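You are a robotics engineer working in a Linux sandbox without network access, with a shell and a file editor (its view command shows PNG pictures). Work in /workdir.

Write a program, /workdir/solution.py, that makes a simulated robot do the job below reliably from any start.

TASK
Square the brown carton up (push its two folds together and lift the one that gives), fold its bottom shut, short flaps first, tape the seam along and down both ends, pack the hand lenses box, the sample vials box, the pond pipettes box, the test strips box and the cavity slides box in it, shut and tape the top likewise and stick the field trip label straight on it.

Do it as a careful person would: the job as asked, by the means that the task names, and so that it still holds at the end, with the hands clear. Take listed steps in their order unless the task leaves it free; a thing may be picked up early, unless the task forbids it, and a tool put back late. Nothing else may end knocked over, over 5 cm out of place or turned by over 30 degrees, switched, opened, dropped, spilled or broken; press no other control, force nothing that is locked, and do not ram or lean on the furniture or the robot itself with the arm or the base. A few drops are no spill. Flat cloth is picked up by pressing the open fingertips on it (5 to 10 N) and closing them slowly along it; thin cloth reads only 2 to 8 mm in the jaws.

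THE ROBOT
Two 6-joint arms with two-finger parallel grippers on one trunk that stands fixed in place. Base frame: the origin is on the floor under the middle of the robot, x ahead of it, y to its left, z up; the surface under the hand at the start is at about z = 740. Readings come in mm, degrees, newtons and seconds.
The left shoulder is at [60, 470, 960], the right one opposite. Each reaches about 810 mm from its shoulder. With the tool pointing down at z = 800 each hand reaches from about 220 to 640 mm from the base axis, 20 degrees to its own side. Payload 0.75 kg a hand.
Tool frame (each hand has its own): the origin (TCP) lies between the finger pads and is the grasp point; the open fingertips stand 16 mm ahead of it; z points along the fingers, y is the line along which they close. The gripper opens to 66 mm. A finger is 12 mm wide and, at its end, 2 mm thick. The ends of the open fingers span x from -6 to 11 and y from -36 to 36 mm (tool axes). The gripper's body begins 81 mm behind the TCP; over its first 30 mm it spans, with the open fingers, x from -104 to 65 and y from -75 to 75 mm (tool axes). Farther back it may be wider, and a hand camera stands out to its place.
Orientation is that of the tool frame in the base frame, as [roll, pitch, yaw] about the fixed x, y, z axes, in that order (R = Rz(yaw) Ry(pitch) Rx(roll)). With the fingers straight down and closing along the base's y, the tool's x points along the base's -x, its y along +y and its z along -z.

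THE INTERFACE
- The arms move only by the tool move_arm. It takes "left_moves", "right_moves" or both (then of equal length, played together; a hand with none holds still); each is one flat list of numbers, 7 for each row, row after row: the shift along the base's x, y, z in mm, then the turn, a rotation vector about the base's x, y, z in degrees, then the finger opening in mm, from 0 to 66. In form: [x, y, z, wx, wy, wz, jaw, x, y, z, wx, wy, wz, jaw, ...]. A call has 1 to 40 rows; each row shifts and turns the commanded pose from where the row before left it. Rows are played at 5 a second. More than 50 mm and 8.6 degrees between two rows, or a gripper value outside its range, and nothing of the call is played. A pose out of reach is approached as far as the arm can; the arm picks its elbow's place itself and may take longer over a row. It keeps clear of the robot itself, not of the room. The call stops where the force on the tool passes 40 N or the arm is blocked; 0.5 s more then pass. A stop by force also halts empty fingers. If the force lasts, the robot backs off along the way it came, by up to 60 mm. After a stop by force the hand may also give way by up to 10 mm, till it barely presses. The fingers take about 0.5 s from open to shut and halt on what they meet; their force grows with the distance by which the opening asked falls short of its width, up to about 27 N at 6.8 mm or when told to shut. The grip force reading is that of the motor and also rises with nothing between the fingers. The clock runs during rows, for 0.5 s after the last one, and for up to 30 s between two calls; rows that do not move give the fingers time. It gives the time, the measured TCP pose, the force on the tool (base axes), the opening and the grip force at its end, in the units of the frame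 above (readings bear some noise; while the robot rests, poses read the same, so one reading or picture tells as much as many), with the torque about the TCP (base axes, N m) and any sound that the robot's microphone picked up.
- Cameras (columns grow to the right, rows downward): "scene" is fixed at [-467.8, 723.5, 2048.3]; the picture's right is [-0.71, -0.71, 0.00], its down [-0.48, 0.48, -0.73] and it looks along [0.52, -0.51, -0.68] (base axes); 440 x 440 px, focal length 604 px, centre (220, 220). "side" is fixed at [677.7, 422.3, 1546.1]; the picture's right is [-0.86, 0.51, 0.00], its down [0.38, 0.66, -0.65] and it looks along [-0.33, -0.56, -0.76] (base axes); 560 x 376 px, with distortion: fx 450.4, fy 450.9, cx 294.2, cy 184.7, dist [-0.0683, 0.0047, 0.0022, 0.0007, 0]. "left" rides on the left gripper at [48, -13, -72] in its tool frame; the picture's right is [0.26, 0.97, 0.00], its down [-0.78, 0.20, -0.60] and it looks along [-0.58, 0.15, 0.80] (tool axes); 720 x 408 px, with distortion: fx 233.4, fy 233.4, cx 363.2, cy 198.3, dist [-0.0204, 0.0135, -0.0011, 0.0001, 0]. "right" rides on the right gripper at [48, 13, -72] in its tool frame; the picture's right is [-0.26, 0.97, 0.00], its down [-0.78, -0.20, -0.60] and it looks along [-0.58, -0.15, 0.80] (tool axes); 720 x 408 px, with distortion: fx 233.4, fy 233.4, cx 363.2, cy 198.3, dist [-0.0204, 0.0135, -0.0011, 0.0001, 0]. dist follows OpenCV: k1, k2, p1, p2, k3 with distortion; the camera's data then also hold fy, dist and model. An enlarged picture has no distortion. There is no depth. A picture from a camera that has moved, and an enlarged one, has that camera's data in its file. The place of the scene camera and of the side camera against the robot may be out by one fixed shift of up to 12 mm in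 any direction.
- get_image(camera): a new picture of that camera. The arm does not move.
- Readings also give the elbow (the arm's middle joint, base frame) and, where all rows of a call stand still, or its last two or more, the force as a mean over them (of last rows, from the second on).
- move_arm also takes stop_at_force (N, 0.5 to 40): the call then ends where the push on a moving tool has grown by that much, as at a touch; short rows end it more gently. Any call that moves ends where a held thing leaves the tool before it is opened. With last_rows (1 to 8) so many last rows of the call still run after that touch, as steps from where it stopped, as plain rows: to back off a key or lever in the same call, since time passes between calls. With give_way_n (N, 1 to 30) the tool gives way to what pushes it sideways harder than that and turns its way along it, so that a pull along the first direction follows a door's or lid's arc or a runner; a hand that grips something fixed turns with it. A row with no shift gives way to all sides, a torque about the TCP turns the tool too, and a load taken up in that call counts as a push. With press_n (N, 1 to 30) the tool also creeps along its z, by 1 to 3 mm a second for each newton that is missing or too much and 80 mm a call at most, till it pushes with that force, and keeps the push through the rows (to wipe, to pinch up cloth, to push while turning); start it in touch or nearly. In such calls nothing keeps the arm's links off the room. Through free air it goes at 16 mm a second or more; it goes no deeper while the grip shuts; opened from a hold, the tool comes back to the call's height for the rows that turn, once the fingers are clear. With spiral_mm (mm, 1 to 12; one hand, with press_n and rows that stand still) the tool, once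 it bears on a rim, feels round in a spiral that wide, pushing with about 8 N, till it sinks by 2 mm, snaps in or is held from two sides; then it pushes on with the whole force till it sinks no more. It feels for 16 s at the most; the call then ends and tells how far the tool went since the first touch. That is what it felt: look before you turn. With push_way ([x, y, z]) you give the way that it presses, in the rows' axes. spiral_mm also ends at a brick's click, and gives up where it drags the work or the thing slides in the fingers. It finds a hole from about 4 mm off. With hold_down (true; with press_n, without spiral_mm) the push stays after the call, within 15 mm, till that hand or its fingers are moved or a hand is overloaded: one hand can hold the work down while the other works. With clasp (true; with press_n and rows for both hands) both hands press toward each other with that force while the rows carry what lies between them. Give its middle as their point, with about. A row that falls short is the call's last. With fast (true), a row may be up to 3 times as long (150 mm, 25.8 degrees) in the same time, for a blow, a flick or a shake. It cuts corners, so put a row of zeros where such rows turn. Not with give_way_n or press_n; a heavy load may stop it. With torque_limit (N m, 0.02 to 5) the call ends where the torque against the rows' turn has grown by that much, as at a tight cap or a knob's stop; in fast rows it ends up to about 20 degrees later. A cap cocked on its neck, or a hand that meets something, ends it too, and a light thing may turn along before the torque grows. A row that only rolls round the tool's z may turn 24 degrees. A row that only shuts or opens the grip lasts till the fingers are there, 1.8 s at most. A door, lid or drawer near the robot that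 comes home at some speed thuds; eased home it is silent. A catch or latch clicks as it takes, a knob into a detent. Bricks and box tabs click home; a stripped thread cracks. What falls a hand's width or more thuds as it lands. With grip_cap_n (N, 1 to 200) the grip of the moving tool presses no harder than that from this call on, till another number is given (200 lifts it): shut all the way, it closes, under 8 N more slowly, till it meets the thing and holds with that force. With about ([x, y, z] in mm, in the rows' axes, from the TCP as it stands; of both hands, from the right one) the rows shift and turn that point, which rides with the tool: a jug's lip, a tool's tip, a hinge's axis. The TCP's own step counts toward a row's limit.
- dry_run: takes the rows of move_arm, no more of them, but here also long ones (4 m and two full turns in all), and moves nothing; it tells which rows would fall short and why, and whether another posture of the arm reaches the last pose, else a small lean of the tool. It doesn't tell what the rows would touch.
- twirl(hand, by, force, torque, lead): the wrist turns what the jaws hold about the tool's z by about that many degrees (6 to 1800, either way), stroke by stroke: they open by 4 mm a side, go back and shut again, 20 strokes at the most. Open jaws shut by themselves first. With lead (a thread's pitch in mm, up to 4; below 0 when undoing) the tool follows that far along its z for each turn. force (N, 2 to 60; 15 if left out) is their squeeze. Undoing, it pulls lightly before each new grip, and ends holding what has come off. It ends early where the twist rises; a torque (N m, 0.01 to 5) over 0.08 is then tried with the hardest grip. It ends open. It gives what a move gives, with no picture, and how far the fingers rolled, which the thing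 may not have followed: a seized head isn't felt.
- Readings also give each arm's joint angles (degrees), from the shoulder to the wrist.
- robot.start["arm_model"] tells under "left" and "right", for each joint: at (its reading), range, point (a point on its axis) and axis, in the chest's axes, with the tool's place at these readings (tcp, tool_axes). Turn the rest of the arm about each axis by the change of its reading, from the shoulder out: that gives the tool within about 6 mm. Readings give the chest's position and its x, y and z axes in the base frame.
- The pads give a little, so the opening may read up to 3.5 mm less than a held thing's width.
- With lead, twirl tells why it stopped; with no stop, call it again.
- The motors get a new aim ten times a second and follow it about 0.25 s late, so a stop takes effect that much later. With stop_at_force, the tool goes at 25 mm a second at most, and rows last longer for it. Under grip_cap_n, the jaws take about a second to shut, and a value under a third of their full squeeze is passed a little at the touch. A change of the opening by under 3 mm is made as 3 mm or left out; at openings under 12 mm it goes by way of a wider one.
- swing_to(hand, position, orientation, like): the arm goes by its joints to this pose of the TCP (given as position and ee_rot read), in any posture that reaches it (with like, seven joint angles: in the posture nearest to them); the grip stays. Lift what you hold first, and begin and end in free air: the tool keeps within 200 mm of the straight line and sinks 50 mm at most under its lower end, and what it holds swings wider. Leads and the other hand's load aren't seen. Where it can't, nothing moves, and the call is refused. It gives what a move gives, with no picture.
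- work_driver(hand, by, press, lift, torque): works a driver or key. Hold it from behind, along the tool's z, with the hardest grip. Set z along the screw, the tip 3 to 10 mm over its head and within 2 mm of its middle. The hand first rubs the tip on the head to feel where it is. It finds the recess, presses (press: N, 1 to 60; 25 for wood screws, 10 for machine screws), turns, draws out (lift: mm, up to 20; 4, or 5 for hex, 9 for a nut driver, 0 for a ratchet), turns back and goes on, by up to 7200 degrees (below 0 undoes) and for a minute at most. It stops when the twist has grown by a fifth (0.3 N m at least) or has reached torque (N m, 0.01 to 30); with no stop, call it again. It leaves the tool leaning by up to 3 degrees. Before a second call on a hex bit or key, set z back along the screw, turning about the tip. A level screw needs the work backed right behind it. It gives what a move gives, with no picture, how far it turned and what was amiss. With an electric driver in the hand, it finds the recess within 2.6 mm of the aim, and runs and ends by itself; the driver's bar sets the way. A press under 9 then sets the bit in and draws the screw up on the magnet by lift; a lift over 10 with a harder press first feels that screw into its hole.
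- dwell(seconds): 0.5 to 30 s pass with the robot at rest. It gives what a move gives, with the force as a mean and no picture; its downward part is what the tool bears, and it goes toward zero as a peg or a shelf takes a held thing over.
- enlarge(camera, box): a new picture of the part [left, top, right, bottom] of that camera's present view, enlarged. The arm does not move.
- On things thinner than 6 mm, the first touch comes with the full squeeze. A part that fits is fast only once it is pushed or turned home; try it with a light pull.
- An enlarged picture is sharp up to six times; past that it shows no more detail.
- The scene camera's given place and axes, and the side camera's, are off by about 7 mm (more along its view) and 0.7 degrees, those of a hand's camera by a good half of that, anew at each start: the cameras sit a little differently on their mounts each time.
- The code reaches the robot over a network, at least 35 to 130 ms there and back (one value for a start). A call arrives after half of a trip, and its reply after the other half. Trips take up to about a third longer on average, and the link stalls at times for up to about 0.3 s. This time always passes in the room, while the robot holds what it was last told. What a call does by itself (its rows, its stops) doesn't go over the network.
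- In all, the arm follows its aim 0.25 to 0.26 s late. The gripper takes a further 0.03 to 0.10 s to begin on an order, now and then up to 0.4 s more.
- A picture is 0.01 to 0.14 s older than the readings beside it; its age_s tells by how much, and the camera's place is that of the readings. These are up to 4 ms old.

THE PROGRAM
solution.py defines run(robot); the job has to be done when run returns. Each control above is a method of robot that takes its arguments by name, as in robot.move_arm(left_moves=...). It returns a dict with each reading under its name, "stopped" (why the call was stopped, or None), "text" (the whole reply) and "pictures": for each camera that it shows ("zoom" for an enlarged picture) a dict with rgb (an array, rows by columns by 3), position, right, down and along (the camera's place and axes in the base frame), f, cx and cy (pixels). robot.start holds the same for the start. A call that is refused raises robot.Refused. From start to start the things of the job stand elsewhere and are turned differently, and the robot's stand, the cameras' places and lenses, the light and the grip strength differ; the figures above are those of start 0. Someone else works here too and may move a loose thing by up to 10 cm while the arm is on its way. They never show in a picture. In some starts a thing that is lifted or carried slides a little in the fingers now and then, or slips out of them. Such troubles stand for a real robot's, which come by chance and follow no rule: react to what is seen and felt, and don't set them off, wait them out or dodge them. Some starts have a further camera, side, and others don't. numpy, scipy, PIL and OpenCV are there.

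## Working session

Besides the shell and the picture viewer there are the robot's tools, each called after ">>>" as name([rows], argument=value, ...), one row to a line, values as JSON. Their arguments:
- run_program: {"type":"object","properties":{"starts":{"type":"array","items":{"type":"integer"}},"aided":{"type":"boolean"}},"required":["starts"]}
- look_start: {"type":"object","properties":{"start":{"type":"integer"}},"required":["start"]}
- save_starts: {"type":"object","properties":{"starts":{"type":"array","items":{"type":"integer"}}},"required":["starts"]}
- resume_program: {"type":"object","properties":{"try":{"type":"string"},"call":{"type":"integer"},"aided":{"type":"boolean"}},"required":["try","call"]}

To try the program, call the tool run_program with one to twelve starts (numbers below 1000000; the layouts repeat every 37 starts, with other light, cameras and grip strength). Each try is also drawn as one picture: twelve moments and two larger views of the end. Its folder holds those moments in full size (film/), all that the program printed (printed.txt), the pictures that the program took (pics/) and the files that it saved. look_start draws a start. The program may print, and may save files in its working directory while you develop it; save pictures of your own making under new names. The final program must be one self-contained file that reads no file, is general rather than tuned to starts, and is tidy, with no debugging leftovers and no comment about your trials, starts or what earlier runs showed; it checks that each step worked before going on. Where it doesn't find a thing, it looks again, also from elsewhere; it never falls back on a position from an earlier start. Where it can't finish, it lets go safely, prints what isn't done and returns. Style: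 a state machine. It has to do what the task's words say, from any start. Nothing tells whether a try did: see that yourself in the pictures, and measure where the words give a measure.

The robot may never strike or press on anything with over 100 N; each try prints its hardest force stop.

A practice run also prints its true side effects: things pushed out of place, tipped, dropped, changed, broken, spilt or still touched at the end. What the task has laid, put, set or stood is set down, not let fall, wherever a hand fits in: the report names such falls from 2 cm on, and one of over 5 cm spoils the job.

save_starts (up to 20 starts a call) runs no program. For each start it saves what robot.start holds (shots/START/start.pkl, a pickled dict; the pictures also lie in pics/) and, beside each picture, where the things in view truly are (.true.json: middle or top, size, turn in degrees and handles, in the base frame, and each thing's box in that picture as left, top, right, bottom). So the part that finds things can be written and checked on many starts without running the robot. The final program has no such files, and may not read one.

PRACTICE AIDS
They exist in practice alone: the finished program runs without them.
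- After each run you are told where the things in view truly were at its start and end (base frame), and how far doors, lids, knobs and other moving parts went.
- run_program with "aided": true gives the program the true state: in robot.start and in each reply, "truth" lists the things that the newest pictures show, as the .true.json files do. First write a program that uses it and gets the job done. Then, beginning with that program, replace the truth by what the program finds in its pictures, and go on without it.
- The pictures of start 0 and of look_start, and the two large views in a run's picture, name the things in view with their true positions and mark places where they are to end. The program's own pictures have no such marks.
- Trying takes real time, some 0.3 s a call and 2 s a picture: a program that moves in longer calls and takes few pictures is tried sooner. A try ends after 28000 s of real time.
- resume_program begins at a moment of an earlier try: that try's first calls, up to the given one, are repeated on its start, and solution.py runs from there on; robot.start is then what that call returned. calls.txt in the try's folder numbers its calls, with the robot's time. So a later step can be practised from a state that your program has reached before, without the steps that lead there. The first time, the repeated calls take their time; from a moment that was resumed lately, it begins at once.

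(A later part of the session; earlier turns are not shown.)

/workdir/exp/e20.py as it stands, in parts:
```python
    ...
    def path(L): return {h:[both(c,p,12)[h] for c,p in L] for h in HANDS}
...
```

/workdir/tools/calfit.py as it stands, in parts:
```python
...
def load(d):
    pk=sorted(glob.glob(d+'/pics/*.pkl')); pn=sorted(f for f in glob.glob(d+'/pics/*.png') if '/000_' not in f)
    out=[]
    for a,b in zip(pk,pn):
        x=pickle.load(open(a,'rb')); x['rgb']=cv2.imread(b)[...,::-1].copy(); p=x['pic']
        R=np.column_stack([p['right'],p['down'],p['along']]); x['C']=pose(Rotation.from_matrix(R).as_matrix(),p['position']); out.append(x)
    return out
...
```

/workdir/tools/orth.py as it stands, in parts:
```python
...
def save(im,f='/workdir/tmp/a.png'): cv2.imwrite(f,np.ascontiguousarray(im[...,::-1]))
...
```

View /workdir/tmp/a.png

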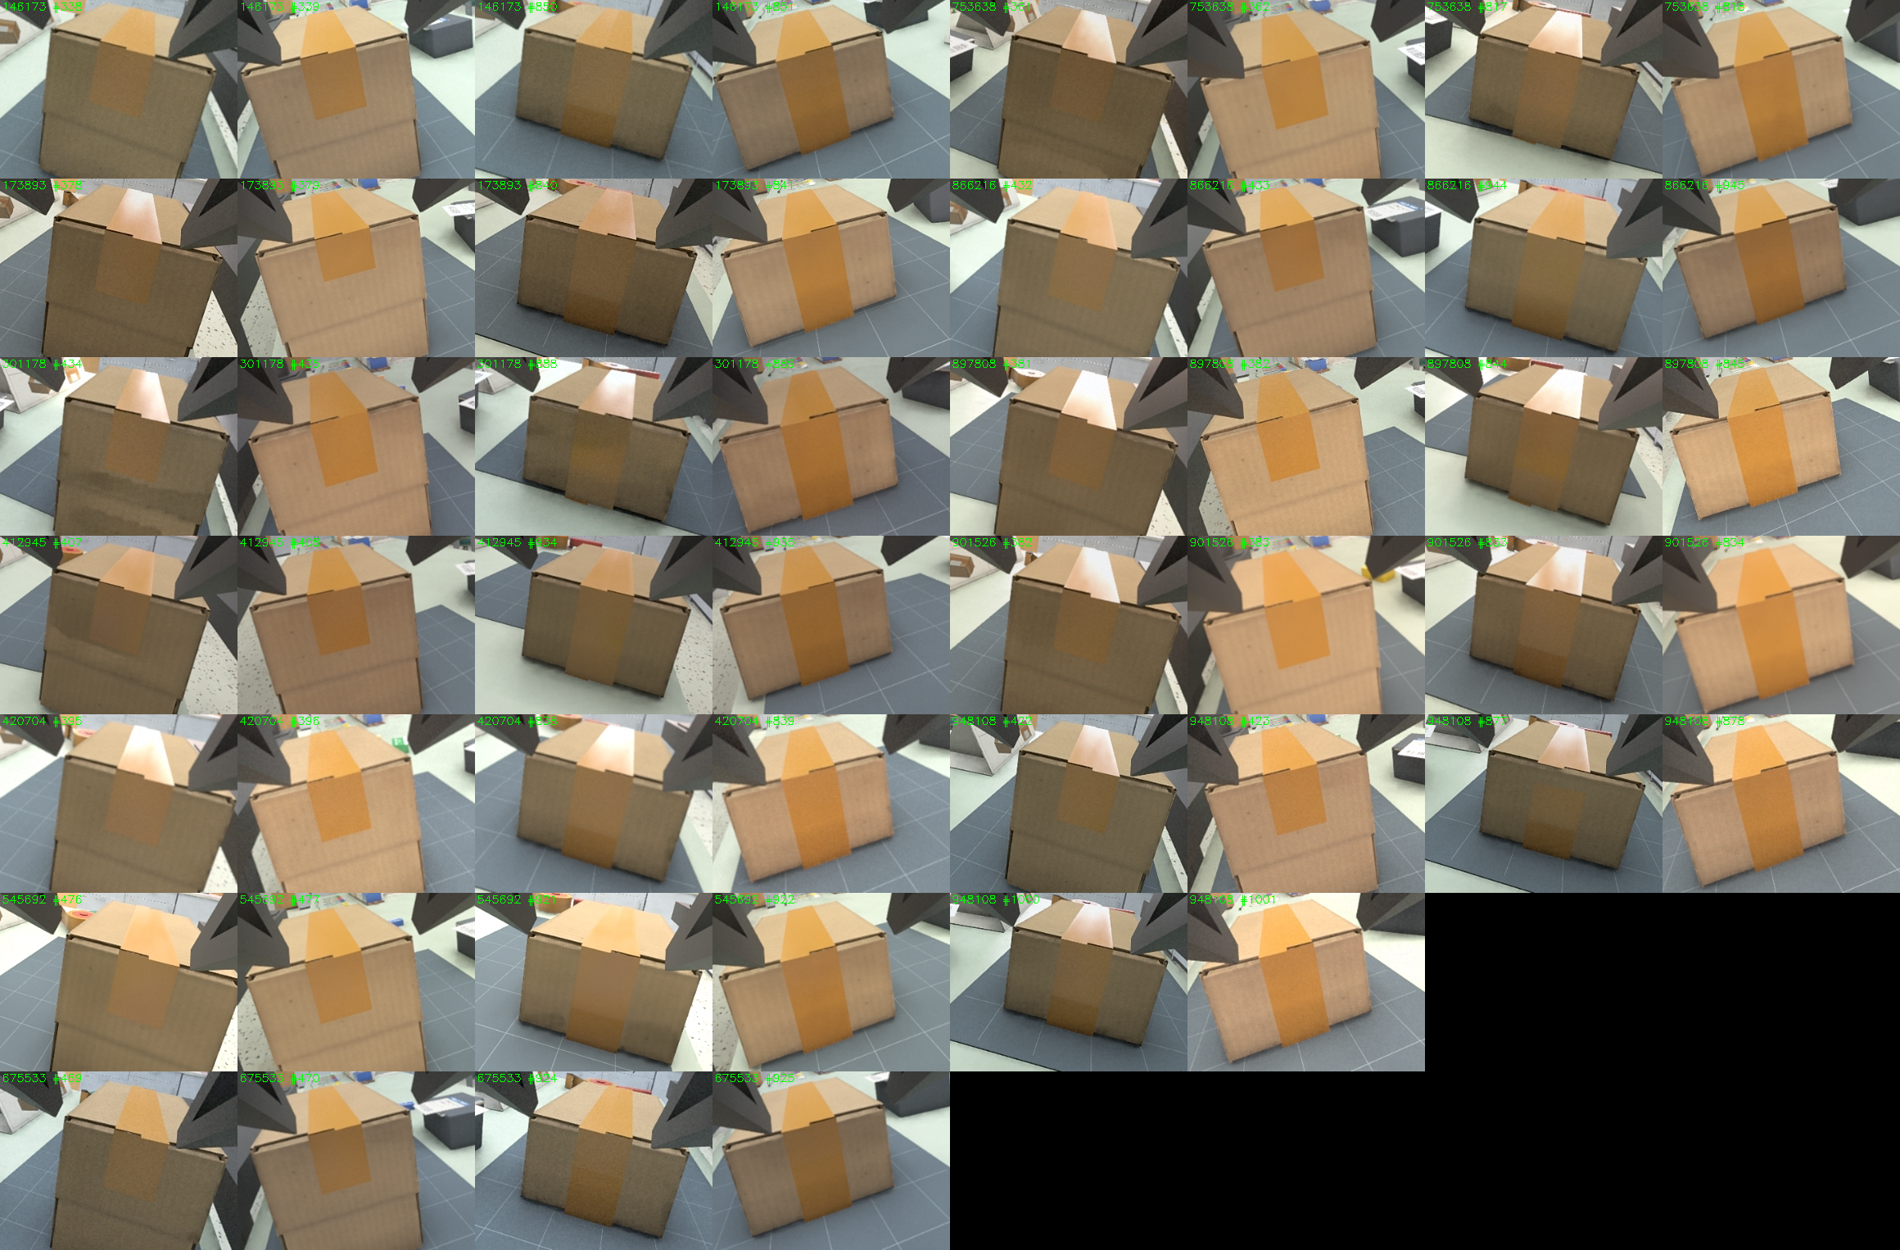

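View /workdir/tmp/b.png

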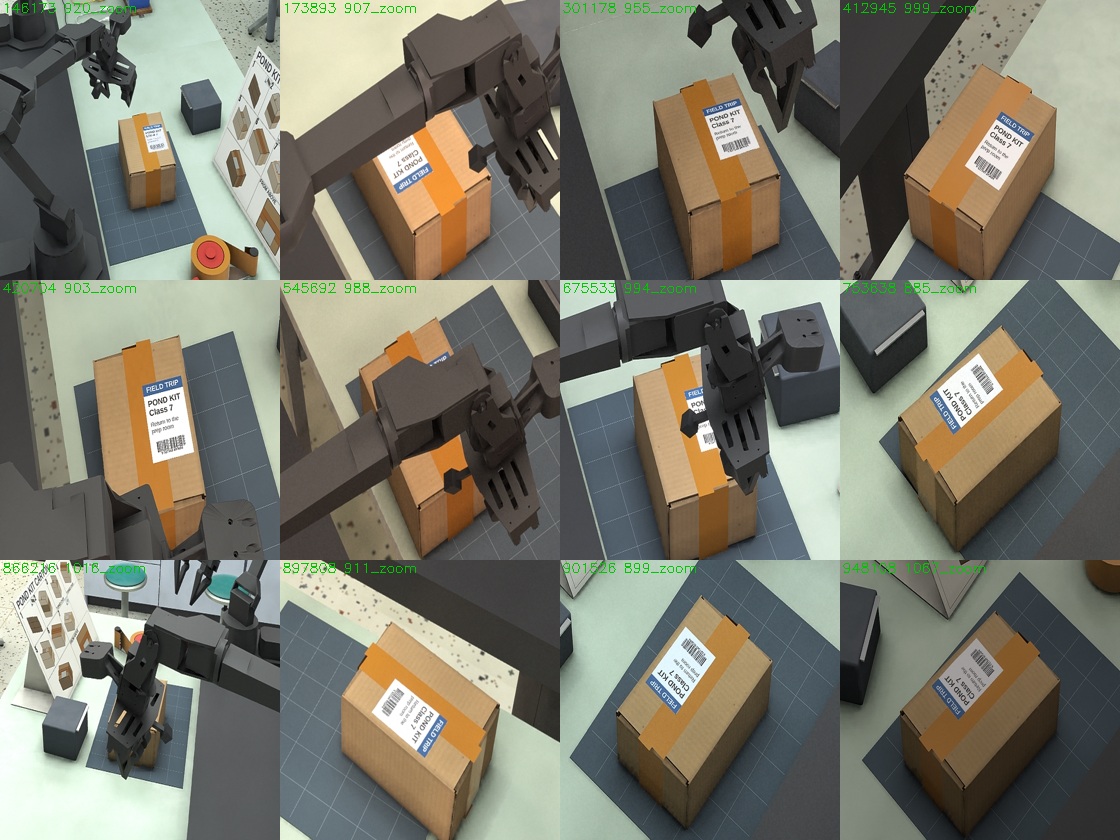

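```bash
cd /workdir && python3 - <<'E'
import json,glob,os,numpy as np
from PIL import Image,ImageDraw
W=Image.new('RGB',(1440,480))
for c,s in enumerate((420704,545692,901526,753638)):
    fs=sorted(glob.glob(f'runs/178_start{s}/pics/*_right.json'),key=lambda f:int(os.path.basename(f).split('_')[0]))
    ok=[]
    for f in fs:
        n=int(os.path.basename(f).split('_')[0]); d=json.load(open(f)); p=d['position']; a=d['along']
        if n>430 and 280<p[0]<335 and -215<p[1]<-55 and 960<p[2]<1015 and a[0]>.45 and a[2]<-.7: ok.append((n,f[:-4]+'png'))
    print(s,[n for n,_ in ok])
    for r,(n,f) in enumerate((ok[3],ok[9])):
        im=Image.open(f).convert('RGB').crop((170,0,590,260)).resize((360,240)); ImageDraw.Draw(im).text((3,225),f'{s} {n}',fill=(0,255,0)); W.paste(im,(c*360,r*240))
W.save('tmp/a.png')
E
cmp solution.py runs/178_start301178/solution.py && echo same as tested; grep -c "open(\|pickle\|truth\|# dev" solution.py; sed -n 1,22p solution.py; tail -8 solution.py
```

```text
420704 [489, 495, 536, 543, 583, 588, 627, 632, 674, 679]
545692 [569, 576, 618, 624, 665, 671, 711, 716, 755, 761]
901526 [475, 481, 526, 532, 573, 579, 621, 627, 669, 675]
753638 [453, 460, 502, 509, 553, 560, 603, 610, 653, 660]
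same as tested
0
"""Sets up a carton, packs five boxes in it, tapes it shut and labels it."""
import collections
import contextlib
import itertools
import re

import cv2
import numpy as np
from scipy.spatial.transform import Rotation

X, Y, Z = np.eye(3)
SIDE = {"left": -1.0, "right": 1.0}
SHOULDER = {"left": np.array([60.0, 470.0, 960.0]), "right": np.array([60.0, -470.0, 960.0])}
UPPER_ARM, FOREARM, HAND = np.array([59.55, 0.0, 300.0]), 300.0, 199.8
JOINT_LOW = np.array([-175.0, -104.0, 2.0, -175.0, -105.0, -175.0])
JOINT_HIGH = np.array([175.0, 70.0, 178.0, 175.0, 126.0, 175.0])


def vec(*values):
    return np.array(values, float)


        if np.linalg.norm(self.gun_shift) > 25:
            raise Trouble("the gun is not back in its place")
        self.done.add("put the tape gun back")


def run(robot):
    rig = Rig(robot)
    Job(rig, Eyes(rig)).run()
```

View /workdir/tmp/a.png

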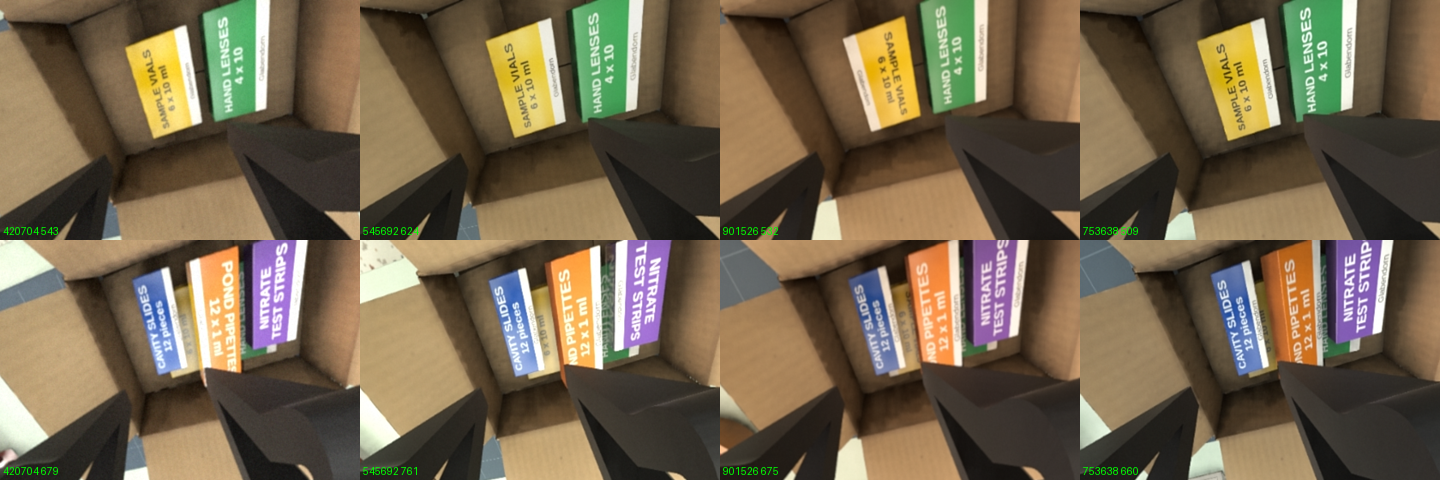

